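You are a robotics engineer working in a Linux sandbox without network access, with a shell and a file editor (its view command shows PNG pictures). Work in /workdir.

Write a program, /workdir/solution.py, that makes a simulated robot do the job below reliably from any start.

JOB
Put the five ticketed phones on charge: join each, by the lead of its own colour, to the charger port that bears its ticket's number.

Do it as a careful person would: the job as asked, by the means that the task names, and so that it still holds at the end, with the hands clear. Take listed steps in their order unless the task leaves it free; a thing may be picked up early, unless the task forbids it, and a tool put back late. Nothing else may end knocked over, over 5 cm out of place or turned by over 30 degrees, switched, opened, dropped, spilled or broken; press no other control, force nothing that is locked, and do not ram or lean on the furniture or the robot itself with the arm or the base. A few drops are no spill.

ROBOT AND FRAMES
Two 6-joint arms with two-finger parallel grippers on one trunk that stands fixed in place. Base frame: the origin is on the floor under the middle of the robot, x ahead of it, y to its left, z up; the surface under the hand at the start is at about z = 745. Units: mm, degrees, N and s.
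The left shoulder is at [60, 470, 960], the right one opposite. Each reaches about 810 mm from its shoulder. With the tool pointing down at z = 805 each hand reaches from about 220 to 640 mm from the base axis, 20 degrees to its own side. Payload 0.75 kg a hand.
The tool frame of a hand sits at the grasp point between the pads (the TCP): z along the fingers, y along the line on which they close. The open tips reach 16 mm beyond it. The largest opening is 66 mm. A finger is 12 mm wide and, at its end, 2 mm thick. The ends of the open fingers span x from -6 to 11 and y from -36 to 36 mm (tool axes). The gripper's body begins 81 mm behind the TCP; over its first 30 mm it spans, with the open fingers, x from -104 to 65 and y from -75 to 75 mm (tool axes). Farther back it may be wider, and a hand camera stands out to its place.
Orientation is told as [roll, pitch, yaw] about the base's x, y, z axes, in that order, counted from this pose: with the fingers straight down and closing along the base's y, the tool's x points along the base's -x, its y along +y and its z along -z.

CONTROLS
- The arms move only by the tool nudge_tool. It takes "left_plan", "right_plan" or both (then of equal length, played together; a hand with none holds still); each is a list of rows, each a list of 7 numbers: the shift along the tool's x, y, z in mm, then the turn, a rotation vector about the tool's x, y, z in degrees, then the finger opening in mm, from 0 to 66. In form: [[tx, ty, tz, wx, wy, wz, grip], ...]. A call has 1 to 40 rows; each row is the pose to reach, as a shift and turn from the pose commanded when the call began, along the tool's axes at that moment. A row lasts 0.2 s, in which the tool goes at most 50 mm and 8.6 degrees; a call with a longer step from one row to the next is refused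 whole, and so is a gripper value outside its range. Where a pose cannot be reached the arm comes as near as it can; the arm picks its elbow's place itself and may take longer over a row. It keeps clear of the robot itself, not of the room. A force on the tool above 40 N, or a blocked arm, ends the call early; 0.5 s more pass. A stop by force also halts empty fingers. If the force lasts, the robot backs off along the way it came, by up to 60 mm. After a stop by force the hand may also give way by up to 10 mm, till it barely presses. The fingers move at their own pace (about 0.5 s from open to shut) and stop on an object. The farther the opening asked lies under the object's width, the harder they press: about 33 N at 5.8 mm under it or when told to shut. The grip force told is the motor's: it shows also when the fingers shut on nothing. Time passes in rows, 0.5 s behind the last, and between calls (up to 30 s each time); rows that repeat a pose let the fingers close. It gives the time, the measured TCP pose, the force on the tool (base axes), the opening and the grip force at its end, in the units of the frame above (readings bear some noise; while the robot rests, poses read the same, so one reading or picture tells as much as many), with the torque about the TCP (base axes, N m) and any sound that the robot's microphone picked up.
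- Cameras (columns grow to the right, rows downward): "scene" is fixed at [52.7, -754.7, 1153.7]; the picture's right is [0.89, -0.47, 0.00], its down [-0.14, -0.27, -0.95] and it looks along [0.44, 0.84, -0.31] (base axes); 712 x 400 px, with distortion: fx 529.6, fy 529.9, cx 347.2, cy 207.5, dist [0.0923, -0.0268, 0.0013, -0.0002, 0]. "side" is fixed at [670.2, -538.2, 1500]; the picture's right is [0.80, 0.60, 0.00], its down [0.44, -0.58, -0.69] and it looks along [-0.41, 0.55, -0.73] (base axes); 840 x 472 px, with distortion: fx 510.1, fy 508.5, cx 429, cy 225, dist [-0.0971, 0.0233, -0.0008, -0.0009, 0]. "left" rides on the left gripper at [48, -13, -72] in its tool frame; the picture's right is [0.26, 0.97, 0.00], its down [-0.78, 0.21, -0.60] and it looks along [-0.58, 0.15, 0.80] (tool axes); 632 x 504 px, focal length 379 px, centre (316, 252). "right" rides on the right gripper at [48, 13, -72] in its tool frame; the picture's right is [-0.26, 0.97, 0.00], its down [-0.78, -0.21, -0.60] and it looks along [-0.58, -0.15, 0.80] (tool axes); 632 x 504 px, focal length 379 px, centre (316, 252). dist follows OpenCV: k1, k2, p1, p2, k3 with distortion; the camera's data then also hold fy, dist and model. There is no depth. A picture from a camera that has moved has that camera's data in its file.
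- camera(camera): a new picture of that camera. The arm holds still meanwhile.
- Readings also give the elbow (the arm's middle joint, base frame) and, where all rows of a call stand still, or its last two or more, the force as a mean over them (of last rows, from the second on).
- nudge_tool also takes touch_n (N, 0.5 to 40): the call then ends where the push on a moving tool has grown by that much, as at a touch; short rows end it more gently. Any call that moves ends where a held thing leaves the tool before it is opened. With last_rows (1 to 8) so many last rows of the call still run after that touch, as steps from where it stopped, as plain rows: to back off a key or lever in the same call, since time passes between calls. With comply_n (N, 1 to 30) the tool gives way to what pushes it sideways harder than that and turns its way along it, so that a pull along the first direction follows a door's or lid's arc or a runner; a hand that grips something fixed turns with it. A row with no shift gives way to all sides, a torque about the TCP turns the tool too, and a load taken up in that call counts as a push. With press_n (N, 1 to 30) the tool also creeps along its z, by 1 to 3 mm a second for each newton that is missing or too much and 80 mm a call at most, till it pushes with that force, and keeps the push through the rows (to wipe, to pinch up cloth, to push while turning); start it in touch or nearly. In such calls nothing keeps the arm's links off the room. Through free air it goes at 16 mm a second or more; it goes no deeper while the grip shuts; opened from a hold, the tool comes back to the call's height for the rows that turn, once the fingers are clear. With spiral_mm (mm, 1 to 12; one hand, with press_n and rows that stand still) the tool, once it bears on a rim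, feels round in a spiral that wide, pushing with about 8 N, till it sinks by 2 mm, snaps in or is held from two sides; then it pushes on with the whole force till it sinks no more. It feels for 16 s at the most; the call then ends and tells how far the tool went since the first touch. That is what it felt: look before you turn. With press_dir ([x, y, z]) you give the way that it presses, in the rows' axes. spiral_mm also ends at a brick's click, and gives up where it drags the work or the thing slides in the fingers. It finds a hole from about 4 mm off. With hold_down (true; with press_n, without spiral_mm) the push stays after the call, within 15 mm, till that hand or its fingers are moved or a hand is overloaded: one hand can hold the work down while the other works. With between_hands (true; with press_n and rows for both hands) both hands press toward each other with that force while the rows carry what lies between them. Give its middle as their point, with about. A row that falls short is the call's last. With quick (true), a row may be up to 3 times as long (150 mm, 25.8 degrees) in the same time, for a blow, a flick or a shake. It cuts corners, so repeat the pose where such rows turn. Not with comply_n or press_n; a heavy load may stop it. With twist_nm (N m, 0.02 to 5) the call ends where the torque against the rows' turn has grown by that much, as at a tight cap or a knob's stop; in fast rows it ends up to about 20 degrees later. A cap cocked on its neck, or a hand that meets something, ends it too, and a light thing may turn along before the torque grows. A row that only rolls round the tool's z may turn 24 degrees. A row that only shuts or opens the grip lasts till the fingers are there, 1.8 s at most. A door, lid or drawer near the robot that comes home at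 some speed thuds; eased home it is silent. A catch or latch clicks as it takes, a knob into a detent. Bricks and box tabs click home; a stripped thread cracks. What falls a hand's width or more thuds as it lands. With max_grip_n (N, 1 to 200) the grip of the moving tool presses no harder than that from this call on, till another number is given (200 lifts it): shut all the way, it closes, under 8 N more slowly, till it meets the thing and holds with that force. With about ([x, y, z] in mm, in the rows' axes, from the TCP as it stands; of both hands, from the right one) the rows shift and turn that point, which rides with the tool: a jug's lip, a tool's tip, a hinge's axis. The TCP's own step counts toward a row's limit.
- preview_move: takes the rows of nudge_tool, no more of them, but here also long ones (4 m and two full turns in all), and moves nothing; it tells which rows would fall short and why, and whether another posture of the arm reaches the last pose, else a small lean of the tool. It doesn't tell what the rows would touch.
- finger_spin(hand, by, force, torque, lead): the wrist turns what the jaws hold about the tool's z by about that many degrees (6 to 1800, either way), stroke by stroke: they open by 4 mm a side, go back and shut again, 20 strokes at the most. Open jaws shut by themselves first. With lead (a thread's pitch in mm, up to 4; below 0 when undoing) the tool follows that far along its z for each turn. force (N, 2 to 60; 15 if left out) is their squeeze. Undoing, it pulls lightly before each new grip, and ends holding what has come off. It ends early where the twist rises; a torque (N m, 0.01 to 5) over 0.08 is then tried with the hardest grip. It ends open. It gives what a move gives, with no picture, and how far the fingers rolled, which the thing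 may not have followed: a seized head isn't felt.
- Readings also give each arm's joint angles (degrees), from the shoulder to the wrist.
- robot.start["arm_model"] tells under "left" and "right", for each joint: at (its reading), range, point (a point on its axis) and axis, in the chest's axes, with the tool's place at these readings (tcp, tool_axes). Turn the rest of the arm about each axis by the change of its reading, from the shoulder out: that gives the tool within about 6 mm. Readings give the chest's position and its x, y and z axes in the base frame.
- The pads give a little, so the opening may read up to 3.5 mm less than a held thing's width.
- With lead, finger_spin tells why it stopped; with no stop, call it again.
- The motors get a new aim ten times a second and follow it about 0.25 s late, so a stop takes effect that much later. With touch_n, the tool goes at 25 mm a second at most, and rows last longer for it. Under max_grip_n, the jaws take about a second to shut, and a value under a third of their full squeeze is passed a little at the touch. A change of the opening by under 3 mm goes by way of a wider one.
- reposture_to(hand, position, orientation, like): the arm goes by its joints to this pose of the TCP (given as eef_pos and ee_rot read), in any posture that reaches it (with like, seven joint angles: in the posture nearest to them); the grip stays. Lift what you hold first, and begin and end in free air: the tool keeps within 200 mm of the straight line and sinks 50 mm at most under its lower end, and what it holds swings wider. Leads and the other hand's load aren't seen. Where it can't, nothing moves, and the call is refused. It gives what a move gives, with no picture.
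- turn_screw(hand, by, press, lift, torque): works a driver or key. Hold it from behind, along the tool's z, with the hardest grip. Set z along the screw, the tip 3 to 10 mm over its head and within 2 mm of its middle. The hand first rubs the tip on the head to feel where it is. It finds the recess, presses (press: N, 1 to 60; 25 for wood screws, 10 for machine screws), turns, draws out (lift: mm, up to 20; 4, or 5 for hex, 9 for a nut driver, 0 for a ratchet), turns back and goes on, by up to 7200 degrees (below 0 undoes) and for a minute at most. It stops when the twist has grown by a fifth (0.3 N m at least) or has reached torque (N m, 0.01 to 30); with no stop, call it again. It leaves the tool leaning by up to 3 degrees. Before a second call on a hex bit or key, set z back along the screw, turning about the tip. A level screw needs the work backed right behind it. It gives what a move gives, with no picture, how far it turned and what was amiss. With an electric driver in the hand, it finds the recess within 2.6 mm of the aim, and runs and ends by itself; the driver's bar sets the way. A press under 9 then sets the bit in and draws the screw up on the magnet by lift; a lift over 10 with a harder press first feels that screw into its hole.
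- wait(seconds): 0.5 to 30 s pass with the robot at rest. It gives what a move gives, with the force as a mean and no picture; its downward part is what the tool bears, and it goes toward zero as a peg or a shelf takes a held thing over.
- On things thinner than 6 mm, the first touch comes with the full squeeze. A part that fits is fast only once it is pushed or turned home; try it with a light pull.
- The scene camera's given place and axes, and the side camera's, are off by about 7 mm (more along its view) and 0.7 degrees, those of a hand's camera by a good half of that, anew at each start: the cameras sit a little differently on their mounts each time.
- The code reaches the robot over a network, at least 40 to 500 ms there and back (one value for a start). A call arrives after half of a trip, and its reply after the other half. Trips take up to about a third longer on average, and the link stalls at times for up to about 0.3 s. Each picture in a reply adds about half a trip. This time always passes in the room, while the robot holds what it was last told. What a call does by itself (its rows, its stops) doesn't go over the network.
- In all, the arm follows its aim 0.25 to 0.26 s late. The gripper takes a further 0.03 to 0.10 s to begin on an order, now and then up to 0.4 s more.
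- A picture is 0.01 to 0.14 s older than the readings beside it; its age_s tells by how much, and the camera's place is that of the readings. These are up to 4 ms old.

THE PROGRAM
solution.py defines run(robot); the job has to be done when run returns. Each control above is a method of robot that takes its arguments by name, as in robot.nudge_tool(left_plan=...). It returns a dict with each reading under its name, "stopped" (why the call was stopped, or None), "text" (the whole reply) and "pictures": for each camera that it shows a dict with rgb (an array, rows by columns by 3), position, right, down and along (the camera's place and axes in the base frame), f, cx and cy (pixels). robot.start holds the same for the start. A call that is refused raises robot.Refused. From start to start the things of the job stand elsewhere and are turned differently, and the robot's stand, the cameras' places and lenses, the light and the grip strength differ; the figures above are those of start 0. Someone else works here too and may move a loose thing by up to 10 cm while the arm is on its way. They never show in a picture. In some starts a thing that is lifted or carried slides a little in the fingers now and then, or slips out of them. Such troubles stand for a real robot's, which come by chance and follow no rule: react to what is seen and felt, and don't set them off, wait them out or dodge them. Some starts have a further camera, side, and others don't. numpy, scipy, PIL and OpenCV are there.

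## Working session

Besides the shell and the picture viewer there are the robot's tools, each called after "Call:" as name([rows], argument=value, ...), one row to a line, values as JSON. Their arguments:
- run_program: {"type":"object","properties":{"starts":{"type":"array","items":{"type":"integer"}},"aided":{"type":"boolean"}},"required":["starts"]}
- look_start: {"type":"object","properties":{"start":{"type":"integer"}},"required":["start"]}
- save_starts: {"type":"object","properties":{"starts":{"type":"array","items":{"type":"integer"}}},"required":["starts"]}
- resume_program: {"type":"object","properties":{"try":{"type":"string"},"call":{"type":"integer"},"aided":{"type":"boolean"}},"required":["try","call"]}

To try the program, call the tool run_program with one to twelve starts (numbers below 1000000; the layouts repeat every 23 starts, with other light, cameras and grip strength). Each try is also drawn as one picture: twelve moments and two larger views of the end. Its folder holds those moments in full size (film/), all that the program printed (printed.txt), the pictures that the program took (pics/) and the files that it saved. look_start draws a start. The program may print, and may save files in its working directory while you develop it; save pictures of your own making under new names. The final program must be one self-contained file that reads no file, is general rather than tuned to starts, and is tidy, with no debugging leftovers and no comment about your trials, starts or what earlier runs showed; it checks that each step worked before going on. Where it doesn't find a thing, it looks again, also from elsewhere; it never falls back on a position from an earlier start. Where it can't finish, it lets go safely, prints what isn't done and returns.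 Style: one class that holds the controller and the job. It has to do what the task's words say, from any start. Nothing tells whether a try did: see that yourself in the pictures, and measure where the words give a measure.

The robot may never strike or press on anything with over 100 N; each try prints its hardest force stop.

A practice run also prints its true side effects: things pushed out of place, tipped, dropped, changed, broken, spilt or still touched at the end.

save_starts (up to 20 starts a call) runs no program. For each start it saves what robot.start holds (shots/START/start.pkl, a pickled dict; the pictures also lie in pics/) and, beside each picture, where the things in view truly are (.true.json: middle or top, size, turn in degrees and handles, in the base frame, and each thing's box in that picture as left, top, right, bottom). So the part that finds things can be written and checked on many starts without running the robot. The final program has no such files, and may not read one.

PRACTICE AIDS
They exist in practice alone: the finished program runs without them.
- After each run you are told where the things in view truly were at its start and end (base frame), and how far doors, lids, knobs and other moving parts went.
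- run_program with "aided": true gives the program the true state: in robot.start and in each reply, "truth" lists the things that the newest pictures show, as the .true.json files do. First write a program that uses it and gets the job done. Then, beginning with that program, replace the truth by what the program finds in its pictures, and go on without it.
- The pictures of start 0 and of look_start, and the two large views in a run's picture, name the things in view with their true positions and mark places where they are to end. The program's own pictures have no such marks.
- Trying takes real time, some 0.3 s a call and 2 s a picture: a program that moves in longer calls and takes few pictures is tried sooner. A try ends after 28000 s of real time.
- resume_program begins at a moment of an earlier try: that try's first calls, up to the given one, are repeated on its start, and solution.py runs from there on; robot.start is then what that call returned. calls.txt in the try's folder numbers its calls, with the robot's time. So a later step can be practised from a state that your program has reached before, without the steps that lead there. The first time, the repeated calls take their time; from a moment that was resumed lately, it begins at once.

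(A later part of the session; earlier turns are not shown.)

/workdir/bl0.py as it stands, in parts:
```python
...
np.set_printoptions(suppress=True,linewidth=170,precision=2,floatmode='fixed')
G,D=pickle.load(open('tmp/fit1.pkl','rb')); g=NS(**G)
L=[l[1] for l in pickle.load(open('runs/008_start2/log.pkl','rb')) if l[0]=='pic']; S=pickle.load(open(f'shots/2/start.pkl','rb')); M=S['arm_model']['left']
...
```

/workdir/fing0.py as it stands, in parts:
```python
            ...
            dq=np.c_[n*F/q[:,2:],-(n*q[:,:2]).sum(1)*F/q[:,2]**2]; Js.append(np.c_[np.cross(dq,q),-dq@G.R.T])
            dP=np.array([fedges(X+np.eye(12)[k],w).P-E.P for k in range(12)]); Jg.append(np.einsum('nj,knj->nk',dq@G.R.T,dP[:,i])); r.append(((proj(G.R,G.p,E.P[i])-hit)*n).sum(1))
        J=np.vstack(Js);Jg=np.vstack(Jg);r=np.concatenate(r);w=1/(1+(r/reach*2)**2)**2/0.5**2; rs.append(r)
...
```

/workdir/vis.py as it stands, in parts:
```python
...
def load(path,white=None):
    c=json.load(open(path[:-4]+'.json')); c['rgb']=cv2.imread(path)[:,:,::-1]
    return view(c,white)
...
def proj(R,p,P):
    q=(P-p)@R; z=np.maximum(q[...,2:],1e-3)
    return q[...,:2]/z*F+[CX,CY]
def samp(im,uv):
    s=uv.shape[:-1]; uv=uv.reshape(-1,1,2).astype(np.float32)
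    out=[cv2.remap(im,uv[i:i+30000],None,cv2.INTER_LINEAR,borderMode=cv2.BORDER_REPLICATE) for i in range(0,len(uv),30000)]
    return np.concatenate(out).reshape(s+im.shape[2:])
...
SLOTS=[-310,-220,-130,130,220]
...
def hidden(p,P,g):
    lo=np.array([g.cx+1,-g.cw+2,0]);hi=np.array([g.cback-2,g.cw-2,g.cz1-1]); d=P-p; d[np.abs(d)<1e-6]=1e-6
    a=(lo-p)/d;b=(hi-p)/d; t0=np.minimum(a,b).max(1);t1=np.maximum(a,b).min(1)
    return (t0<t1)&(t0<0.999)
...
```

```bash
cd /workdir; cat > ba2.py <<'EOF'
from vis import *; import vis, pickle, glob
from tools import *
G,D=pickle.load(open('tmp/fit1.pkl','rb'))
G=dict(pitch=31,pz=40,cx=0.,pw=6.74,ph=2.94,cw=80.,cz0=15.5,cz1=66.8,cback=108.,t0=18.05,t1=64.8,tw=21.22,sz=40,sw=4.66,sh=1.64,sx=0.,bx=0.,bz=0.,cr=2.,cbx=2.,bw=42.,bayx=1.,phx=3.,phz=36.,phr=3.,btx=0.,btz=11.,cfx=2.)
def edges2(g):
    E=[]
    def seg(a,b,out,face,ch,name,k,r=0):
        a=np.array(a,float);b=np.array(b,float)
        for t in (np.arange(k)+0.5)/k: E.append((a+(b-a)*t,(b-a)/np.linalg.norm(b-a),out,face,ch,name,r))
    def rect(c,u,v,face,sign,ch,name,ku,kv,trim=0.75):
        c,u,v=map(np.array,(c,u,v));un=u/np.linalg.norm(u);vn=v/np.linalg.norm(v)
        for s in (-1,1):
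            seg(c+s*v-u*trim,c+s*v+u*trim,s*sign*vn,face,ch,name,ku); seg(c+s*u-v*trim*0.8,c+s*u+v*trim*0.8,s*sign*un,face,ch,name,kv)
    fr=[-1,0,0];up=[0,0,1]
    for k in range(-2,3): rect([g.cx,k*g.pitch,g.pz],[0,g.pw,0],[0,0,g.ph],fr,1,0,'port',4,2)
    for y in SLOTS:
        rect([(g.t0+g.t1)/2,y,47],[0,g.tw,0],[(g.t1-g.t0)/2,0,0],up,-1,0,'ticket',6,6,0.9)
        rect([g.sx,y,g.sz],[0,g.sw,0],[0,0,g.sh],fr,1,1,'socket',3,2)
        for s in (-1,1):
            seg([g.phx,y+s*10,g.phz],[g.phx,y+s*30,g.phz],[1,0,1],fr,3,'phone',4,-g.phr)
            if (y,s) in ((-310,1),(-220,-1),(-220,1),(-130,-1),(130,1),(220,-1)): seg([g.bayx,y+s*g.bw,17],[g.bayx,y+s*g.bw,31],[0,-s,0],fr,1,'bay',4)
    seg([g.cbx,-76,g.cz0],[g.cbx,76,g.cz0],[1,0,1],fr,0,'cbottom',20,-g.cr)
    for s in (-1,1):
        seg([g.cfx,s*g.cw,19],[g.cfx,s*g.cw,45],[0,-s,0],fr,0,'cside%d'%s,6,-g.cr)
        seg([10,s*g.cw,g.cz1],[100,s*g.cw,g.cz1],[0,-s,0],up,0,'ctopside%d'%s,8,-g.cr)
    seg([g.cback,-76,g.cz1],[g.cback,76,g.cz1],[-1,0,-1],up,0,'cback',12,-g.cr)
    seg([g.bx,-350,g.bz],[g.bx,260,g.bz],[1,0,1],fr,2,'board',60)
    return NS(P=np.array([e[0] for e in E]),T=np.array([e[1] for e in E]),O=np.array([e[2] for e in E],float),N=np.array([e[3] for e in E],float),ch=np.array([e[4] for e in E]),name=np.array([e[5] for e in E]),r=np.array([e[6] for e in E]))
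def sil(E,p):
    m=np.cross(E.T,E.P-p); m/=np.linalg.norm(m,axis=1,keepdims=True); m*=np.sign((m*E.O).sum(1))[:,None]
    return E.P+m*E.r[:,None]
def find2(v,R,p,E,reach):
    P=sil(E,p); uv=proj(R,p,P); t=proj(R,p,P+E.T)-uv; t/=np.linalg.norm(t,axis=1,keepdims=True)+1e-9
    n=np.c_[-t[:,1],t[:,0]]; o=((proj(R,p,P+E.O)-uv)*n).sum(1); n*=np.sign(o)[:,None]
    d=p-P; d/=np.linalg.norm(d,axis=1,keepdims=True)
    ok=((d*E.N).sum(1)>0.15)&~hidden(p,P,NS(cx=0,cw=82,cback=110,cz1=68))&(uv>4).all(1)&(uv<[627,499]).all(1)&((P-p)@R[:,2]>20)
    for s in (-1,1): ok&=~(np.isin(E.name,['cside%d'%s,'ctopside%d'%s])&(p[1]*s>78))
    s=np.arange(-reach-1.5,reach+1.6,0.5); pts=uv[:,None]+s[None,:,None]*n[:,None]
    prof=samp(v.ch,pts)[np.arange(len(uv)),:,E.ch]
    gr=prof[:,4:]-prof[:,:-4]; s=s[2:-2]
    k=(gr[:,1:-1]*(1-0.4*(s[1:-1]/reach)**2)).argmax(1)+1; i=np.arange(len(uv)); a,b,c=gr[i,k-1],gr[i,k],gr[i,k+1]
    ok&=(b>0.06)&(b>=a)&(b>=c)
    hit=uv+(s[k]+0.5*np.clip(0.5*(a-c)/np.minimum(a-2*b+c,-1e-6),-1,1))[:,None]*n
    ok&=samp(v.finger.astype(np.float32),hit[:,None]+np.array([-3,0,3])[None,:,None]*n[:,None]).max(1)<0.1
    return np.flatnonzero(ok),hit[ok],n[ok],b[ok]
V=[];fits=[]
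for f,w,o,r in D:
    if len(r.i)<60: continue
    v=load(f,w); V.append(NS(ch=np.dstack([v.low,v.val,(v.rgb[...,0]-v.rgb[...,2])*1.5,v.val-v.low]),finger=v.finger,f=f)); fits.append(NS(R=r.R,p=r.p))
K=list(G); Gi=dict(G)
for it in range(16):
    g=NS(**G); E=edges2(g); Es=[edges2(NS(**{**G,k:G[k]+0.1})) for k in K]
    A=np.eye(len(K))*0.3; b=np.zeros(len(K)); keep=[]
    for k,val in (('sx',0),('sz',40),('cx',0),('pz',40),('pitch',31)): j=K.index(k);A[j,j]+=1e5;b[j]+=1e5*(G[k]-val)
    for v,f in zip(V,fits):
        f.i,f.hit,n,f.b=find2(v,f.R,f.p,E,6 if it<3 else 2.5); P0=sil(E,f.p); P=P0[f.i]
        q=(P-f.p)@f.R; f.r=r=((proj(f.R,f.p,P)-f.hit)*n).sum(1)
        dq=np.c_[n*F/q[:,2:],-(n*q[:,:2]).sum(1)*F/q[:,2]**2]; J=np.c_[np.cross(dq,q),-dq@f.R.T]
        dP=np.array([(sil(e,f.p)-P0)[f.i]*10 for e in Es])
        Jg=np.einsum('nj,knj->nk',dq@f.R.T,dP); w=1/(1+(r/(3 if it<3 else 1.0))**2)**2
        H=np.linalg.inv(J.T@(J*w[:,None])+np.diag([100]*3+[.01]*3)); B=J.T@(Jg*w[:,None]); gq=J.T@(w*r)
        A+=Jg.T@(Jg*w[:,None])-B.T@H@B; b+=Jg.T@(w*r)-B.T@H@gq; keep.append((H,B,gq))
    x=-np.linalg.solve(A,b)
    for k,d in zip(K,x): G[k]=float(G[k]+d)
    for f,(H,B,gq) in zip(fits,keep):
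        y=-H@(gq+B@x);f.R=f.R@Rot.from_rotvec(y[:3]).as_matrix();f.p=f.p+y[3:]
    if it%5==0: print({k:round(v,2) for k,v in G.items()})
for nm in sorted(set(E.name)):
    r=np.concatenate([f.r[E.name[f.i]==nm] for f in fits]); bb=np.concatenate([f.b[E.name[f.i]==nm] for f in fits]); print(nm,len(r),np.median(r).round(2),(1.48*np.median(np.abs(r))).round(2),(np.abs(r)>1).mean().round(2),np.percentile(bb,[10,50]).round(2))
EOF
time python3 ba2.py
```

```text
{'pitch': 31.0, 'pz': 40.0, 'cx': 0.0, 'pw': 6.73, 'ph': 2.94, 'cw': 80.37, 'cz0': 15.3, 'cz1': 67.34, 'cback': 107.54, 't0': 18.06, 't1': 64.75, 'tw': 21.22, 'sz': 40.0, 'sw': 4.65, 'sh': 1.65, 'sx': -0.0, 'bx': 0.72, 'bz': 0.43, 'cr': 2.45, 'cbx': 2.48, 'bw': 42.24, 'bayx': 4.2, 'phx': 3.91, 'phz': 36.67, 'phr': 2.54, 'btx': 0.0, 'btz': 11.0, 'cfx': 2.66}
{'pitch': 31.0, 'pz': 40.0, 'cx': 0.0, 'pw': 6.74, 'ph': 2.94, 'cw': 79.93, 'cz0': 15.65, 'cz1': 66.89, 'cback': 106.92, 't0': 18.06, 't1': 64.73, 'tw': 21.22, 'sz': 40.0, 'sw': 4.65, 'sh': 1.64, 'sx': -0.0, 'bx': 0.69, 'bz': 0.48, 'cr': 3.1, 'cbx': 3.06, 'bw': 42.31, 'bayx': 4.55, 'phx': 4.18, 'phz': 36.98, 'phr': 2.91, 'btx': 0.0, 'btz': 11.0, 'cfx': 3.17}
{'pitch': 31.0, 'pz': 40.0, 'cx': 0.0, 'pw': 6.74, 'ph': 2.94, 'cw': 79.93, 'cz0': 15.77, 'cz1': 66.85, 'cback': 106.94, 't0': 18.06, 't1': 64.72, 'tw': 21.22, 'sz': 40.0, 'sw': 4.64, 'sh': 1.64, 'sx': -0.0, 'bx': 0.68, 'bz': 0.48, 'cr': 3.12, 'cbx': 2.98, 'bw': 42.31, 'bayx': 4.54, 'phx': 4.17, 'phz': 36.95, 'phr': 2.89, 'btx': 0.0, 'btz': 11.0, 'cfx': 3.19}
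{'pitch': 31.0, 'pz': 40.0, 'cx': 0.0, 'pw': 6.74, 'ph': 2.94, 'cw': 79.93, 'cz0': 15.67, 'cz1': 66.85, 'cback': 106.92, 't0': 18.06, 't1': 64.73, 'tw': 21.22, 'sz': 40.0, 'sw': 4.64, 'sh': 1.64, 'sx': -0.0, 'bx': 0.67, 'bz': 0.48, 'cr': 3.12, 'cbx': 3.06, 'bw': 42.32, 'bayx': 4.54, 'phx': 4.16, 'phz': 36.97, 'phr': 2.9, 'btx': 0.0, 'btz': 11.0, 'cfx': 3.2}
bay 537 0.02 0.24 0.0 [0.13 0.2 ]
board 1539 -0.0 0.12 0.0 [0.11 0.13]
cback 201 -0.02 0.09 0.0 [0.36 0.5 ]
cbottom 269 0.01 0.11 0.0 [0.29 0.34]
cside-1 64 -0.11 0.35 0.03 [0.32 0.43]
cside1 85 0.08 0.2 0.01 [0.36 0.45]
ctopside-1 67 0.06 0.23 0.0 [0.58 0.74]
ctopside1 91 -0.06 0.19 0.03 [0.52 0.61]
phone 708 -0.01 0.3 0.01 [0.08 0.18]
port 1285 -0.0 0.17 0.0 [0.33 0.44]
socket 936 0.02 0.28 0.0 [0.17 0.33]
ticket 2376 0.02 0.14 0.0 [0.61 0.85]
real	0m20.030s
user	0m19.410s
sys	0m0.701s
```

```bash
cd /workdir && ls -la && cat base.py && cat kin.py && cat tools.py
```

```text
total 100
drwxr-xr-x  7 agent agent 4096 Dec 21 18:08 .
drwxr-xr-x 22 root  root  4096 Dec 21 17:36 ..
-rw-r--r--  1 agent agent 2486 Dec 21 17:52 ba0.py
-rw-r--r--  1 agent agent 1446 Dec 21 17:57 ba1.py
-rw-r--r--  1 agent agent 4902 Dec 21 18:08 ba2.py
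-rw-r--r--  1 agent agent 1880 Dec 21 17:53 base.py
-rw-r--r--  1 agent agent 1011 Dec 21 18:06 bl0.py
-rw-r--r--  1 agent agent 1367 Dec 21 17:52 col0.py
-rw-r--r--  1 agent agent 2036 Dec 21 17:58 err0.py
-rw-r--r--  1 agent agent 5187 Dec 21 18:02 fing0.py
-rw-r--r--  1 agent agent  733 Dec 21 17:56 fit0.py
-rw-r--r--  1 agent agent  547 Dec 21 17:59 fr0.py
-rw-r--r--  1 agent agent  472 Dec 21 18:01 fr1.py
-rw-r--r--  1 agent agent  903 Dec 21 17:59 kin.py
drwxr-xr-x  2 agent agent 4096 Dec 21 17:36 pics
drwxr-xr-x  9 agent agent 4096 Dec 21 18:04 runs
drwxr-xr-x 25 agent agent 4096 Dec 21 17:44 shots
-rw-r--r--  1 agent agent 2779 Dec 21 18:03 solution.py
drwxr-xr-x  3 agent agent 4096 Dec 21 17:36 start0
drwxr-xr-x  2 agent agent 4096 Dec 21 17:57 tmp
-rw-r--r--  1 agent agent 1324 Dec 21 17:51 tools.py
-rw-r--r--  1 agent agent 7185 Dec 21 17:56 vis.py
import numpy as np, cv2, json, pickle
from scipy.spatial.transform import Rotation as Rot
R0=np.diag([-1.,1.,-1.])
def rpy(r): return Rot.from_euler('xyz',r,degrees=True).as_matrix()@R0
def to_rpy(R): return Rot.from_matrix(R@R0).as_euler('xyz',degrees=True)
class Base:
    def __init__(s,robot):
        s.r=robot; s.last=robot.start; s.log=[]
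        s.cmd={h:[np.array(s.last[h+'_eef_pos'],float),rpy(s.last[h+'_ee_rot'])] for h in ('left','right')}
        s.grip={h:66. for h in ('left','right')}
    def rec(s,tag,rep):
        s.last=rep
        s.log.append((tag,{k:v for k,v in rep.items() if k not in('pictures','truth')},{h:[a.copy() for a in s.cmd[h]] for h in s.cmd}))
        pickle.dump(s.log,open('log.pkl','wb'))
    def pos(s,h): return np.array(s.last[h+'_eef_pos'])
    def rot(s,h): return rpy(s.last[h+'_ee_rot'])
    def go(s,h,p,R=None,grip=None,step=40.,hold=0,tag='',**kw):
        p0,R0_=s.cmd[h]; p=np.array(p,float)
        if R is None: R=R0_
        if grip is not None: s.grip[h]=float(grip)
        d=R0_.T@(p-p0); w=Rot.from_matrix(R0_.T@R).as_rotvec(degrees=True)
        n=int(max(1,np.ceil(np.linalg.norm(d)/step),np.ceil(np.linalg.norm(w)/7)))
        rows=[[*(d*k/n),*(w*k/n),s.grip[h]] for k in range(1,n+1)]
        rows+=[rows[-1]]*hold
        rep=s.r.nudge_tool(**{h+'_plan':[[float(x) for x in r] for r in rows]},**kw)
        s.cmd[h]=[p,R]
        s.rec(tag,rep)
        s.say(tag,h,'t',rep['time'],'cmd',p.round(1),to_rpy(R).round(1),'err',(s.pos(h)-p).round(1),(to_rpy(s.rot(h))-to_rpy(R)).round(1),'F',rep[h+'_wrist_force'],'w',rep[h+'_gripper_width'],rep['stopped'],list(rep['pictures']))
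        return rep
    def say(s,*a):
        print(*a,file=open('notes.txt','a'))
    def pic(s,h):
        rep=s.r.camera(camera=h)
        if 'truth' in rep: s.truth={t['name']:t for t in rep['truth']}
        return rep['pictures'][h]
import numpy as np
from scipy.spatial.transform import Rotation as Rot
J6=[0,1,3,4,5,6]
def fk(model,q,chest=np.array([0,0,960.])):
    R=np.eye(3);t=np.zeros(3);ax=[];pt=[]
    for j,a in zip(J6,q):
        u=np.array(model['axis'][j]);u=u/np.linalg.norm(u);c=np.array(model['point'][j])
        ax.append(R@u);pt.append(R@c+t+chest)
        Q=Rot.from_rotvec(u*(a-model['at'][j]),degrees=True).as_matrix()
        t=R@(c-Q@c)+t;R=R@Q
    return R@np.array(model['tcp'])+t+chest,R@np.array(model['tool_axes']).T,np.array(ax),np.array(pt)
def ik(model,p,R,q):
    q=np.array(q,float)
    for _ in range(30):
        p1,R1,ax,pt=fk(model,q); e=np.r_[Rot.from_matrix(R@R1.T).as_rotvec()*200,p-p1]
        J=np.vstack([ax.T*200,np.cross(ax,p1-pt).T])*np.pi/180
        d=np.linalg.solve(J.T@J+1e-3*np.eye(6),J.T@e); q+=d*min(1,15/(np.abs(d).max()+1e-9))
        if np.abs(d).max()<1e-3: break
    return q
import cv2, numpy as np, sys
def montage(paths, cols, scale=1.0, out='tmp/m.png', labels=None):
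    ims=[cv2.imread(p) if isinstance(p,str) else p for p in paths]
    ims=[cv2.resize(i,None,fx=scale,fy=scale,interpolation=cv2.INTER_AREA if scale<1 else cv2.INTER_CUBIC) for i in ims]
    h=max(i.shape[0] for i in ims); w=max(i.shape[1] for i in ims)
    rows=(len(ims)+cols-1)//cols
    M=np.zeros((rows*h,cols*w,3),np.uint8)
    for k,i in enumerate(ims):
        r,c=divmod(k,cols); M[r*h:r*h+i.shape[0],c*w:c*w+i.shape[1]]=i
        if labels: cv2.putText(M,str(labels[k]),(c*w+4,r*h+16),0,0.55,(0,255,255),2)
    cv2.imwrite(out,M)
def zoom(path,x0,y0,x1,y1,s,grid=20,gain=1.0):
    im=cv2.imread(path) if isinstance(path,str) else path
    M=np.array([[s,0,-x0*s+0],[0,s,-y0*s+0]],float)
    z=cv2.warpAffine(im,M,(int((x1-x0)*s),int((y1-y0)*s)),flags=cv2.INTER_CUBIC)
    z=np.clip(z*gain,0,255).astype(np.uint8)
    if grid:
        for x in range((x0//grid+1)*grid,x1,grid):
            cv2.line(z,(int((x-x0)*s),0),(int((x-x0)*s),8),(0,255,255),1); cv2.putText(z,str(x),(int((x-x0)*s)+2,20),0,0.4,(0,255,255),1)
        for y in range((y0//grid+1)*grid,y1,grid):
            cv2.line(z,(0,int((y-y0)*s)),(8,int((y-y0)*s)),(0,255,255),1); cv2.putText(z,str(y),(10,int((y-y0)*s)+4),0,0.4,(0,255,255),1)
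    return z
```

```bash
cd /workdir && cat vis.py && cat ba2.py && cat fing0.py
```

```text
import numpy as np, cv2, json
from scipy.spatial.transform import Rotation as Rot
from types import SimpleNamespace as NS
HUES=dict(red=0.5,yellow=44,green=129.5,blue=222,purple=267.5)
F=379.;CX=316.;CY=252.
def load(path,white=None):
    c=json.load(open(path[:-4]+'.json')); c['rgb']=cv2.imread(path)[:,:,::-1]
    return view(c,white)
def view(c,white=None):
    rgb=cv2.GaussianBlur(np.asarray(c['rgb'],np.float32),(0,0),0.7)
    mx=rgb.max(2);mn=rgb.min(2)
    if white is None:
        m=(mx>70)&(mx-mn<0.22*mx)&(mx<240); white=np.median(rgb[m],0)
    rgb=rgb/white.astype(np.float32)
    hsv=cv2.cvtColor(rgb/3,cv2.COLOR_RGB2HSV)
    R=np.array([c['right'],c['down'],c['along']],float).T; u,_,vt=np.linalg.svd(R)
    v=NS(rgb=rgb,hue=hsv[...,0],sat=hsv[...,1],val=hsv[...,2]*3,low=rgb.min(2),R=u@vt,p=np.array(c['position'],float),white=white,raw=c['rgb'])
    v.col={}
    for k,h in HUES.items():
        d=np.abs((v.hue-h+180)%360-180)
        v.col[k]=(d<(6 if k=='yellow' else 12))&(v.sat>(0.5 if k=='yellow' else 0.3))&(v.val>0.3)
    v.paint=np.any(list(v.col.values()),0)
    v.wood=(np.abs(v.hue-30)<8)&(v.sat>0.25)&(v.sat<0.62)&(v.val>0.25)&~v.paint
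    v.grey=(v.sat<0.15)&(v.val>0.55)
    dark=((v.val<0.5)&(v.val-v.low<0.09)).astype(np.uint8)
    v.dark=dark>0
    v.finger=cv2.dilate(cv2.morphologyEx(dark,cv2.MORPH_OPEN,np.ones((25,25),np.uint8)),np.ones((5,5),np.uint8))>0
    return v
def proj(R,p,P):
    q=(P-p)@R; z=np.maximum(q[...,2:],1e-3)
    return q[...,:2]/z*F+[CX,CY]
def samp(im,uv):
    s=uv.shape[:-1]; uv=uv.reshape(-1,1,2).astype(np.float32)
    out=[cv2.remap(im,uv[i:i+30000],None,cv2.INTER_LINEAR,borderMode=cv2.BORDER_REPLICATE) for i in range(0,len(uv),30000)]
    return np.concatenate(out).reshape(s+im.shape[2:])
G0=dict(pitch=31.,pz=39.,cx=1.5,pw=6.5,ph=2.7,cw=83.,cz0=11.,cz1=68.,cback=110.,t0=18.,t1=63.,tw=21.5,sz=40.,sw=4.5,sh=1.7,sx=0.,bx=-1.,bz=11.,cws=83.,cz1b=68.)
SLOTS=[-310,-220,-130,130,220]
def edges(g,n=None):
    E=[]
    def seg(a,b,out,face,ch,name,k):
        a=np.array(a,float);b=np.array(b,float)
        for t in (np.arange(k)+0.5)/k: E.append((a+(b-a)*t,(b-a)/np.linalg.norm(b-a),out,face,ch,name))
    def rect(c,u,v,face,sign,ch,name,ku,kv,trim=0.75):
        c,u,v=map(np.array,(c,u,v));un=u/np.linalg.norm(u);vn=v/np.linalg.norm(v)
        for s in (-1,1):
            seg(c+s*v-u*trim,c+s*v+u*trim,s*sign*vn,face,ch,name,ku); seg(c+s*u-v*trim*0.8,c+s*u+v*trim*0.8,s*sign*un,face,ch,name,kv)
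    for k in range(-2,3): rect([g.cx,k*g.pitch,g.pz],[0,g.pw,0],[0,0,g.ph],[-1,0,0],1,0,'port',4,2)
    for y in SLOTS:
        rect([(g.t0+g.t1)/2,y,47],[0,g.tw,0],[(g.t1-g.t0)/2,0,0],[0,0,1],-1,0,'ticket',6,6,0.9)
        rect([g.sx,y,g.sz],[0,g.sw,0],[0,0,g.sh],[-1,0,0],1,1,'socket',3,2)
    seg([g.cx,-76,g.cz0],[g.cx,76,g.cz0],[0,0,1],[-1,0,0],0,'cbottom',20)
    for s in (-1,1):
        seg([g.cx,s*g.cw,15],[g.cx,s*g.cw,45],[0,-s,0],[-1,0,0],0,'cside',6)
        seg([10,s*g.cws,g.cz1],[100,s*g.cws,g.cz1],[0,-s,0],[0,0,1],0,'ctopside',8)
    seg([g.cback,-76,g.cz1],[g.cback,76,g.cz1],[-1,0,0],[0,0,1],0,'cback',12)
    seg([g.bx,-350,0],[g.bx,260,0],[0,0,1],[-1,0,0],2,'board',60)
    return NS(P=np.array([e[0] for e in E]),T=np.array([e[1] for e in E]),O=np.array([e[2] for e in E],float),N=np.array([e[3] for e in E],float),ch=np.array([e[4] for e in E]),name=np.array([e[5] for e in E]))
def areas(g):
    A=[]
    for y in SLOTS:
        for x in (8,75,95): 
            for dy in (-25,0,25): A.append((x,y+dy,47,0))
        for x in (22,40,58):
            A+= [(x,y-29,47,0),(x,y+29,47,0),(x,y-17,47,1),(x,y+17,47,1)]
        for dy in (-25,-12,12,25): A+=[(0,y+dy,40,0),(0,y+dy,27,2),(0,y+dy,15,2)]
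    for y in np.linspace(-77,77,11): A+=[(1,y,18,1),(1,y,29,1),(100,y,68,1),(45,y,68,1)]
    for k in range(-2,3): A+=[(1,k*g.pitch+d,g.pz,3) for d in (-4,0,4)]+[(1,k*g.pitch+d,g.pz,1) for d in (-11,11)]
    for y in np.linspace(-340,250,40): A+=[(-1,y,5,2),(-7,y,0,1)]
    A=np.array(A,float); return A[:,:3],A[:,3].astype(int)
def hidden(p,P,g):
    lo=np.array([g.cx+1,-g.cw+2,0]);hi=np.array([g.cback-2,g.cw-2,g.cz1-1]); d=P-p; d[np.abs(d)<1e-6]=1e-6
    a=(lo-p)/d;b=(hi-p)/d; t0=np.minimum(a,b).max(1);t1=np.maximum(a,b).min(1)
    return (t0<t1)&(t0<0.999)
def coarse(v,R,p,g,span=7,step=0.7):
    P,c=areas(g); k=~hidden(p,P,g)&((P[:,2]<46)|(P[:,2]<p[2]-8)); P=P[k];c=c[k]
    maps=np.stack([v.paint,v.grey,v.wood,v.dark]).astype(np.float32)*2-1; maps[:,v.finger]=0
    maps=np.array([cv2.GaussianBlur(m,(0,0),1.5) for m in maps]); maps[:,[0,-1]]=0; maps[:,:,[0,-1]]=0
    best=(-1e9,)
    a=np.arange(-span,span+1e-6,step)
    W=np.array([(x,y,z) for x in a for y in a for z in np.arange(-6,6.1,2)])
    Rs=R@Rot.from_rotvec(W,degrees=True).as_matrix()
    q=np.einsum('nj,kji->kni',P-p,Rs); uv=q[...,:2]/np.maximum(q[...,2:],1)*F+[CX,CY]
    s=maps[c,np.clip(uv[...,1]+.5,0,503).astype(int),np.clip(uv[...,0]+.5,0,631).astype(int)].sum(1)
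    return Rs[s.argmax()],p
def find(v,R,p,E,g,reach):
    uv=proj(R,p,E.P); t=proj(R,p,E.P+E.T)-uv; t/=np.linalg.norm(t,axis=1,keepdims=True)+1e-9
    n=np.c_[-t[:,1],t[:,0]]; o=((proj(R,p,E.P+E.O)-uv)*n).sum(1); n*=np.sign(o)[:,None]
    d=p-E.P; d/=np.linalg.norm(d,axis=1,keepdims=True)
    ok=((d*E.N).sum(1)>0.15)&~hidden(p,E.P,g)&(uv>4).all(1)&(uv<[627,499]).all(1)&((E.P-p)@R[:,2]>20)
    s=np.arange(-reach-1.5,reach+1.6,0.5); pts=uv[:,None]+s[None,:,None]*n[:,None]
    prof=samp(np.dstack([v.low,v.val,v.sat*2*(v.val>0.15)]).astype(np.float32),pts)[np.arange(len(uv)),:,E.ch]
    gr=prof[:,4:]-prof[:,:-4]; s=s[2:-2]
    k=(gr[:,1:-1]*(1-0.4*(s[1:-1]/reach)**2)).argmax(1)+1; i=np.arange(len(uv)); a,b,c=gr[i,k-1],gr[i,k],gr[i,k+1]
    ok&=(b>0.12)&(b>=a-0.01)&(b>=c-0.01)
    off=s[k]+0.5*np.clip(0.5*(a-c)/np.minimum(a-2*b+c,-1e-6),-1,1)
    hit=uv+off[:,None]*n
    ok&=samp(v.finger.astype(np.float32),hit[:,None]+np.array([-3,0,3])[None,:,None]*n[:,None]).max(1)<0.1
    return np.flatnonzero(ok),hit[ok],n[ok]
def step(R,p,P,hit,n,scale,R0,p0,sig=(0.06,12.)):
    for _ in range(4):
        q=(P-p)@R; r=((proj(R,p,P)-hit)*n).sum(1)
        dq=np.c_[n*F/q[:,2:],-(n*q[:,:2]).sum(1)*F/q[:,2]**2]
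        J=np.c_[np.cross(dq,q),-dq@R.T]
        w=1/(1+(r/scale)**2)**2/max(scale,0.7)**2
        S=np.diag([sig[0]**-2]*3+[sig[1]**-2]*3); e=np.r_[Rot.from_matrix(R0.T@R).as_rotvec(),p-p0]
        H=J.T@(J*w[:,None])+S
        x=-np.linalg.solve(H,J.T@(w*r)+S@e)
        R=R@Rot.from_rotvec(x[:3]).as_matrix(); p=p+x[3:]
    return R,p,r,H
def fit(v,R,p,g,E=None,reaches=(10,7,4,3,2)):
    E=E or edges(g); R0,p0=R,p
    for reach in reaches:
        i,hit,n=find(v,R,p,E,g,reach)
        if len(i)<6: return NS(R=R,p=p,i=i,hit=hit,n=n,r=np.zeros(0),H=np.eye(6))
        R,p,r,H=step(R,p,E.P[i],hit,n,reach*0.6,R0,p0)
    return NS(R=R,p=p,i=i,hit=hit,n=n,r=r,H=H)
def draw(v,f,g,s=1):
    im=cv2.resize(np.ascontiguousarray(v.raw[:,:,::-1]),None,fx=s,fy=s,interpolation=cv2.INTER_CUBIC); E=edges(g)
    uv=proj(f.R,f.p,E.P)
    for k,u in enumerate(uv):
        if np.abs(u).max()<2000: cv2.circle(im,tuple(int(round(x)) for x in (u+.5)*s-.5),1,(0,255,0) if k in f.i and abs(f.r[list(f.i).index(k)])<1 else (0,0,255),-1)
    return im
from vis import *; import vis, pickle, glob
from tools import *
G,D=pickle.load(open('tmp/fit1.pkl','rb'))
G=dict(pitch=31,pz=40,cx=0.,pw=6.74,ph=2.94,cw=80.,cz0=15.5,cz1=66.8,cback=108.,t0=18.05,t1=64.8,tw=21.22,sz=40,sw=4.66,sh=1.64,sx=0.,bx=0.,bz=0.,cr=2.,cbx=2.,bw=42.,bayx=1.,phx=3.,phz=36.,phr=3.,btx=0.,btz=11.,cfx=2.)
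def edges2(g):
    E=[]
    def seg(a,b,out,face,ch,name,k,r=0):
        a=np.array(a,float);b=np.array(b,float)
        for t in (np.arange(k)+0.5)/k: E.append((a+(b-a)*t,(b-a)/np.linalg.norm(b-a),out,face,ch,name,r))
    def rect(c,u,v,face,sign,ch,name,ku,kv,trim=0.75):
        c,u,v=map(np.array,(c,u,v));un=u/np.linalg.norm(u);vn=v/np.linalg.norm(v)
        for s in (-1,1):
            seg(c+s*v-u*trim,c+s*v+u*trim,s*sign*vn,face,ch,name,ku); seg(c+s*u-v*trim*0.8,c+s*u+v*trim*0.8,s*sign*un,face,ch,name,kv)
    fr=[-1,0,0];up=[0,0,1]
    for k in range(-2,3): rect([g.cx,k*g.pitch,g.pz],[0,g.pw,0],[0,0,g.ph],fr,1,0,'port',4,2)
    for y in SLOTS:
        rect([(g.t0+g.t1)/2,y,47],[0,g.tw,0],[(g.t1-g.t0)/2,0,0],up,-1,0,'ticket',6,6,0.9)
        rect([g.sx,y,g.sz],[0,g.sw,0],[0,0,g.sh],fr,1,1,'socket',3,2)
        for s in (-1,1):
            seg([g.phx,y+s*10,g.phz],[g.phx,y+s*30,g.phz],[1,0,1],fr,3,'phone',4,-g.phr)
            if (y,s) in ((-310,1),(-220,-1),(-220,1),(-130,-1),(130,1),(220,-1)): seg([g.bayx,y+s*g.bw,17],[g.bayx,y+s*g.bw,31],[0,-s,0],fr,1,'bay',4)
    seg([g.cbx,-76,g.cz0],[g.cbx,76,g.cz0],[1,0,1],fr,0,'cbottom',20,-g.cr)
    for s in (-1,1):
        seg([g.cfx,s*g.cw,19],[g.cfx,s*g.cw,45],[0,-s,0],fr,0,'cside%d'%s,6,-g.cr)
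        seg([10,s*g.cw,g.cz1],[100,s*g.cw,g.cz1],[0,-s,0],up,0,'ctopside%d'%s,8,-g.cr)
    seg([g.cback,-76,g.cz1],[g.cback,76,g.cz1],[-1,0,-1],up,0,'cback',12,-g.cr)
    seg([g.bx,-350,g.bz],[g.bx,260,g.bz],[1,0,1],fr,2,'board',60)
    return NS(P=np.array([e[0] for e in E]),T=np.array([e[1] for e in E]),O=np.array([e[2] for e in E],float),N=np.array([e[3] for e in E],float),ch=np.array([e[4] for e in E]),name=np.array([e[5] for e in E]),r=np.array([e[6] for e in E]))
def sil(E,p):
    m=np.cross(E.T,E.P-p); m/=np.linalg.norm(m,axis=1,keepdims=True); m*=np.sign((m*E.O).sum(1))[:,None]
    return E.P+m*E.r[:,None]
def find2(v,R,p,E,reach):
    P=sil(E,p); uv=proj(R,p,P); t=proj(R,p,P+E.T)-uv; t/=np.linalg.norm(t,axis=1,keepdims=True)+1e-9
    n=np.c_[-t[:,1],t[:,0]]; o=((proj(R,p,P+E.O)-uv)*n).sum(1); n*=np.sign(o)[:,None]
    d=p-P; d/=np.linalg.norm(d,axis=1,keepdims=True)
    ok=((d*E.N).sum(1)>0.15)&~hidden(p,P,NS(cx=0,cw=82,cback=110,cz1=68))&(uv>4).all(1)&(uv<[627,499]).all(1)&((P-p)@R[:,2]>20)
    for s in (-1,1): ok&=~(np.isin(E.name,['cside%d'%s,'ctopside%d'%s])&(p[1]*s>78))
    s=np.arange(-reach-1.5,reach+1.6,0.5); pts=uv[:,None]+s[None,:,None]*n[:,None]
    prof=samp(v.ch,pts)[np.arange(len(uv)),:,E.ch]
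    gr=prof[:,4:]-prof[:,:-4]; s=s[2:-2]
    k=(gr[:,1:-1]*(1-0.4*(s[1:-1]/reach)**2)).argmax(1)+1; i=np.arange(len(uv)); a,b,c=gr[i,k-1],gr[i,k],gr[i,k+1]
    ok&=(b>0.06)&(b>=a)&(b>=c)
    hit=uv+(s[k]+0.5*np.clip(0.5*(a-c)/np.minimum(a-2*b+c,-1e-6),-1,1))[:,None]*n
    ok&=samp(v.finger.astype(np.float32),hit[:,None]+np.array([-3,0,3])[None,:,None]*n[:,None]).max(1)<0.1
    return np.flatnonzero(ok),hit[ok],n[ok],b[ok]
V=[];fits=[]
for f,w,o,r in D:
    if len(r.i)<60: continue
    v=load(f,w); V.append(NS(ch=np.dstack([v.low,v.val,(v.rgb[...,0]-v.rgb[...,2])*1.5,v.val-v.low]),finger=v.finger,f=f)); fits.append(NS(R=r.R,p=r.p))
K=list(G); Gi=dict(G)
for it in range(16):
    g=NS(**G); E=edges2(g); Es=[edges2(NS(**{**G,k:G[k]+0.1})) for k in K]
    A=np.eye(len(K))*0.3; b=np.zeros(len(K)); keep=[]
    for k,val in (('sx',0),('sz',40),('cx',0),('pz',40),('pitch',31)): j=K.index(k);A[j,j]+=1e5;b[j]+=1e5*(G[k]-val)
    for v,f in zip(V,fits):
        f.i,f.hit,n,f.b=find2(v,f.R,f.p,E,6 if it<3 else 2.5); P0=sil(E,f.p); P=P0[f.i]
        q=(P-f.p)@f.R; f.r=r=((proj(f.R,f.p,P)-f.hit)*n).sum(1)
        dq=np.c_[n*F/q[:,2:],-(n*q[:,:2]).sum(1)*F/q[:,2]**2]; J=np.c_[np.cross(dq,q),-dq@f.R.T]
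        dP=np.array([(sil(e,f.p)-P0)[f.i]*10 for e in Es])
        Jg=np.einsum('nj,knj->nk',dq@f.R.T,dP); w=1/(1+(r/(3 if it<3 else 1.0))**2)**2
        H=np.linalg.inv(J.T@(J*w[:,None])+np.diag([100]*3+[.01]*3)); B=J.T@(Jg*w[:,None]); gq=J.T@(w*r)
        A+=Jg.T@(Jg*w[:,None])-B.T@H@B; b+=Jg.T@(w*r)-B.T@H@gq; keep.append((H,B,gq))
    x=-np.linalg.solve(A,b)
    for k,d in zip(K,x): G[k]=float(G[k]+d)
    for f,(H,B,gq) in zip(fits,keep):
        y=-H@(gq+B@x);f.R=f.R@Rot.from_rotvec(y[:3]).as_matrix();f.p=f.p+y[3:]
    if it%5==0: print({k:round(v,2) for k,v in G.items()})
for nm in sorted(set(E.name)):
    r=np.concatenate([f.r[E.name[f.i]==nm] for f in fits]); bb=np.concatenate([f.b[E.name[f.i]==nm] for f in fits]); print(nm,len(r),np.median(r).round(2),(1.48*np.median(np.abs(r))).round(2),(np.abs(r)>1).mean().round(2),np.percentile(bb,[10,50]).round(2))
from vis import *; import pickle,glob
from scipy.optimize import least_squares
np.set_printoptions(suppress=True,linewidth=190,precision=2)
def mount(h):
    s=1 if h=='left' else -1
    R=np.array([[0.256*s,0.967,0],[-0.776,0.205*s,-0.5965],[-0.5765,0.1528*s,0.8027]]).T; u,_,vt=np.linalg.svd(R)
    return u@vt,np.array([48.4,-12.8*s,-72.4])
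def lines(x,w,s):
    L=np.array([[[10,x[0],x[1]],[-1,x[2],x[3]]],[[x[4],x[5],10],[x[6],x[7],-30]],[[x[8],x[9],12],[x[10],x[11],-15]]],float)
    L[...,1]=(L[...,1]+w/2)*s; return L
x0=np.array([0,16,0,16,-6,0,-15,0,7,3,18,18.])
R,p=mount('left'); p=p+[-2.4,1.7,5.7]
obs=[(66,-1,0,(174,143)),(66,-1,0,(174,181)),(66,-1,1,(174,181)),(66,-1,1,(0,480)),(66,-1,2,(168,141)),(66,-1,2,(0,157)),(66,1,0,(445,208)),(66,1,0,(431,240)),(66,1,1,(431,240)),(66,1,1,(484,504)),(66,1,2,(449,208)),(66,1,2,(632,298)),
(24,-1,1,(258,205)),(24,-1,1,(150,504)),(24,-1,2,(260,164)),(24,-1,2,(0,226)),(24,1,0,(366,189)),(24,1,0,(355,222)),(24,1,1,(355,222)),(24,1,1,(378,504)),(24,1,2,(369,189)),(24,1,2,(632,352)),(0,-1,2,(312,176)),(0,-1,2,(130,262)),(0,1,2,(322,178)),(0,1,2,(530,338))]
def res(x):
    r=[]
    for w,s,k,u in obs:
        a,b=proj(R,p+x[12:],lines(x,w,s)[k]); d=(b-a)/np.linalg.norm(b-a);e=u-a;r.append(d[0]*e[1]-d[1]*e[0])
    return np.r_[r,(x[:12]-x0)*0.02,x[12:]*0.3]
s=least_squares(res,np.r_[x0,0,0,0]); print(s.x,s.fun); X=np.array([0,16.3,0,16.3,-2.72,0.54,-17.27,4.58,10.15,3.9,15.59,15.54])
def fedges(x,w):
    P=[];T=[];O=[];nm=[]
    for s in (-1,1):
        for k,((a,b),o,ts) in enumerate(zip(lines(x,w,s),([0,-s,0.3],[-1,-s,0],[1,s*0.3,0.8]),(np.linspace(0.2,0.8,8),np.linspace(0,1,16),np.linspace(0,0.9,16)))):
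            if (k==0 and w<30) or (k==1 and w<15): continue
            for t in ts: P.append(a+(b-a)*t);T.append((b-a)/np.linalg.norm(b-a));O.append(o);nm.append(k)
    P=np.array(P); return NS(P=P,T=np.array(T),O=np.array(O,float),k=np.array(nm))
def ffind(v,R,p,E,reach):
    uv=proj(R,p,E.P); t=proj(R,p,E.P+E.T)-uv; t/=np.linalg.norm(t,axis=1,keepdims=True)
    n=np.c_[-t[:,1],t[:,0]]; n*=np.sign(((proj(R,p,E.P+E.O)-uv)*n).sum(1))[:,None]
    s=np.arange(-reach-1.5,reach+1.6,0.5); prof=samp(v.val,uv[:,None]+s[None,:,None]*n[:,None])
    gr=prof[:,4:]-prof[:,:-4]; s=s[2:-2]; k=(gr*(prof[:,:-4]<0.55))[:,1:-1].argmax(1)+1;i=np.arange(len(uv)); a,b,c=gr[i,k-1],gr[i,k],gr[i,k+1]
    ok=(b>0.15)&(uv>4).all(1)&(uv<[627,499]).all(1)
    hit=uv+(s[k]+0.5*np.clip(0.5*(a-c)/np.minimum(a-2*b+c,-1e-6),-1,1))[:,None]*n
    return np.flatnonzero(ok),hit[ok],n[ok]
def fcoarse(v,R,p,E):
    a=np.arange(-14,14.1,1.0); D=np.array([(x,y,z) for x in a for y in a for z in np.arange(-12,12.1,3)])@R.T
    uv=proj(R,p,E.P); t=proj(R,p,E.P+E.T)-uv; t/=np.linalg.norm(t,axis=1,keepdims=True)
    n=np.c_[-t[:,1],t[:,0]]; n*=np.sign(((proj(R,p,E.P+E.O)-uv)*n).sum(1))[:,None]
    m=cv2.GaussianBlur(np.minimum(v.val,0.6),(0,0),2)
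    uv=proj(R,p+D[:,None],E.P[None]); sc=(samp(m,uv+4*n)-samp(m,uv-4*n)).sum(1)
    return p+D[sc.argmax()]
groups=[]
for i in range(23):
    S=pickle.load(open(f'shots/{i}/start.pkl','rb'))
    for h in ('left','right'):
        v=load(f'shots/{i}/pics/000_{h}.png'); vs=[(NS(val=v.val),S[h+'_gripper_width'])]
        if i in (2,4):
            fs=sorted(glob.glob(f'runs/005_start{i}/pics/*_{h}.png'))
            vs+=[(NS(val=load(f,v.white).val),w) for f,w in zip(fs[18:23],(40,24,17,12,0.1))]
        R,p=mount(h); groups.append(NS(i=i,h=h,vs=vs,R=R,p=fcoarse(v,R,p,fedges(X,66)),R0=R,p0=p))
for it,reach in enumerate((8,6,4,3,2,2,2,2)):
    A=np.eye(12)*0.01;b=np.zeros(12);rs=[];keep=[]
    for G in groups:
        Js=[];Jg=[];r=[]
        for v,w in G.vs:
            E=fedges(X,w); i,hit,n=ffind(v,G.R,G.p,E,reach); q=(E.P[i]-G.p)@G.R
            dq=np.c_[n*F/q[:,2:],-(n*q[:,:2]).sum(1)*F/q[:,2]**2]; Js.append(np.c_[np.cross(dq,q),-dq@G.R.T])
            dP=np.array([fedges(X+np.eye(12)[k],w).P-E.P for k in range(12)]); Jg.append(np.einsum('nj,knj->nk',dq@G.R.T,dP[:,i])); r.append(((proj(G.R,G.p,E.P[i])-hit)*n).sum(1))
        J=np.vstack(Js);Jg=np.vstack(Jg);r=np.concatenate(r);w=1/(1+(r/reach*2)**2)**2/0.5**2; rs.append(r)
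        Sg=np.diag([np.radians(0.4)**-2]*3+[3.**-2]*3);e=np.r_[Rot.from_matrix(G.R0.T@G.R).as_rotvec(),G.p-G.p0]
        H=np.linalg.inv(J.T@(J*w[:,None])+Sg);B=J.T@(Jg*w[:,None]);g=J.T@(w*r)+Sg@e
        A+=Jg.T@(Jg*w[:,None])-B.T@H@B;b+=Jg.T@(w*r)-B.T@H@g;keep.append((H,B,g))
    dx=-np.linalg.solve(A,b);X=X+dx
    for G,(H,B,g) in zip(groups,keep):
        x=-H@(g+B@dx);G.R=G.R@Rot.from_rotvec(x[:3]).as_matrix();G.p=G.p+x[3:]
    print(X,np.concatenate(rs).std().round(2))
Z=np.array([np.r_[Rot.from_matrix(G.R0.T@G.R).as_rotvec(degrees=True),G.p-G.p0,len(r),r.std()] for G,r in zip(groups,rs)])
print(Z[4:10],'\n',Z.mean(0),Z.std(0),Z.min(0),Z.max(0),sep='\n')

for w in (66,40,24,17):
  for h in ('left','right'):
    G=[G for G in groups if G.i==2 and G.h==h][0]
    v=[v for v,ww in G.vs if abs(ww-w)<1][0]; E=fedges(X,w); i,hit,n=ffind(v,G.R,G.p,E,3); r=np.full(len(E.P),np.nan); r[i]=((proj(G.R,G.p,E.P[i])-hit)*n).sum(1)
    print(w,h,' | '.join(' '.join('%.1f'%x for x in q[::2]) for q in np.split(r,np.flatnonzero(np.diff(E.k))+1)))
```

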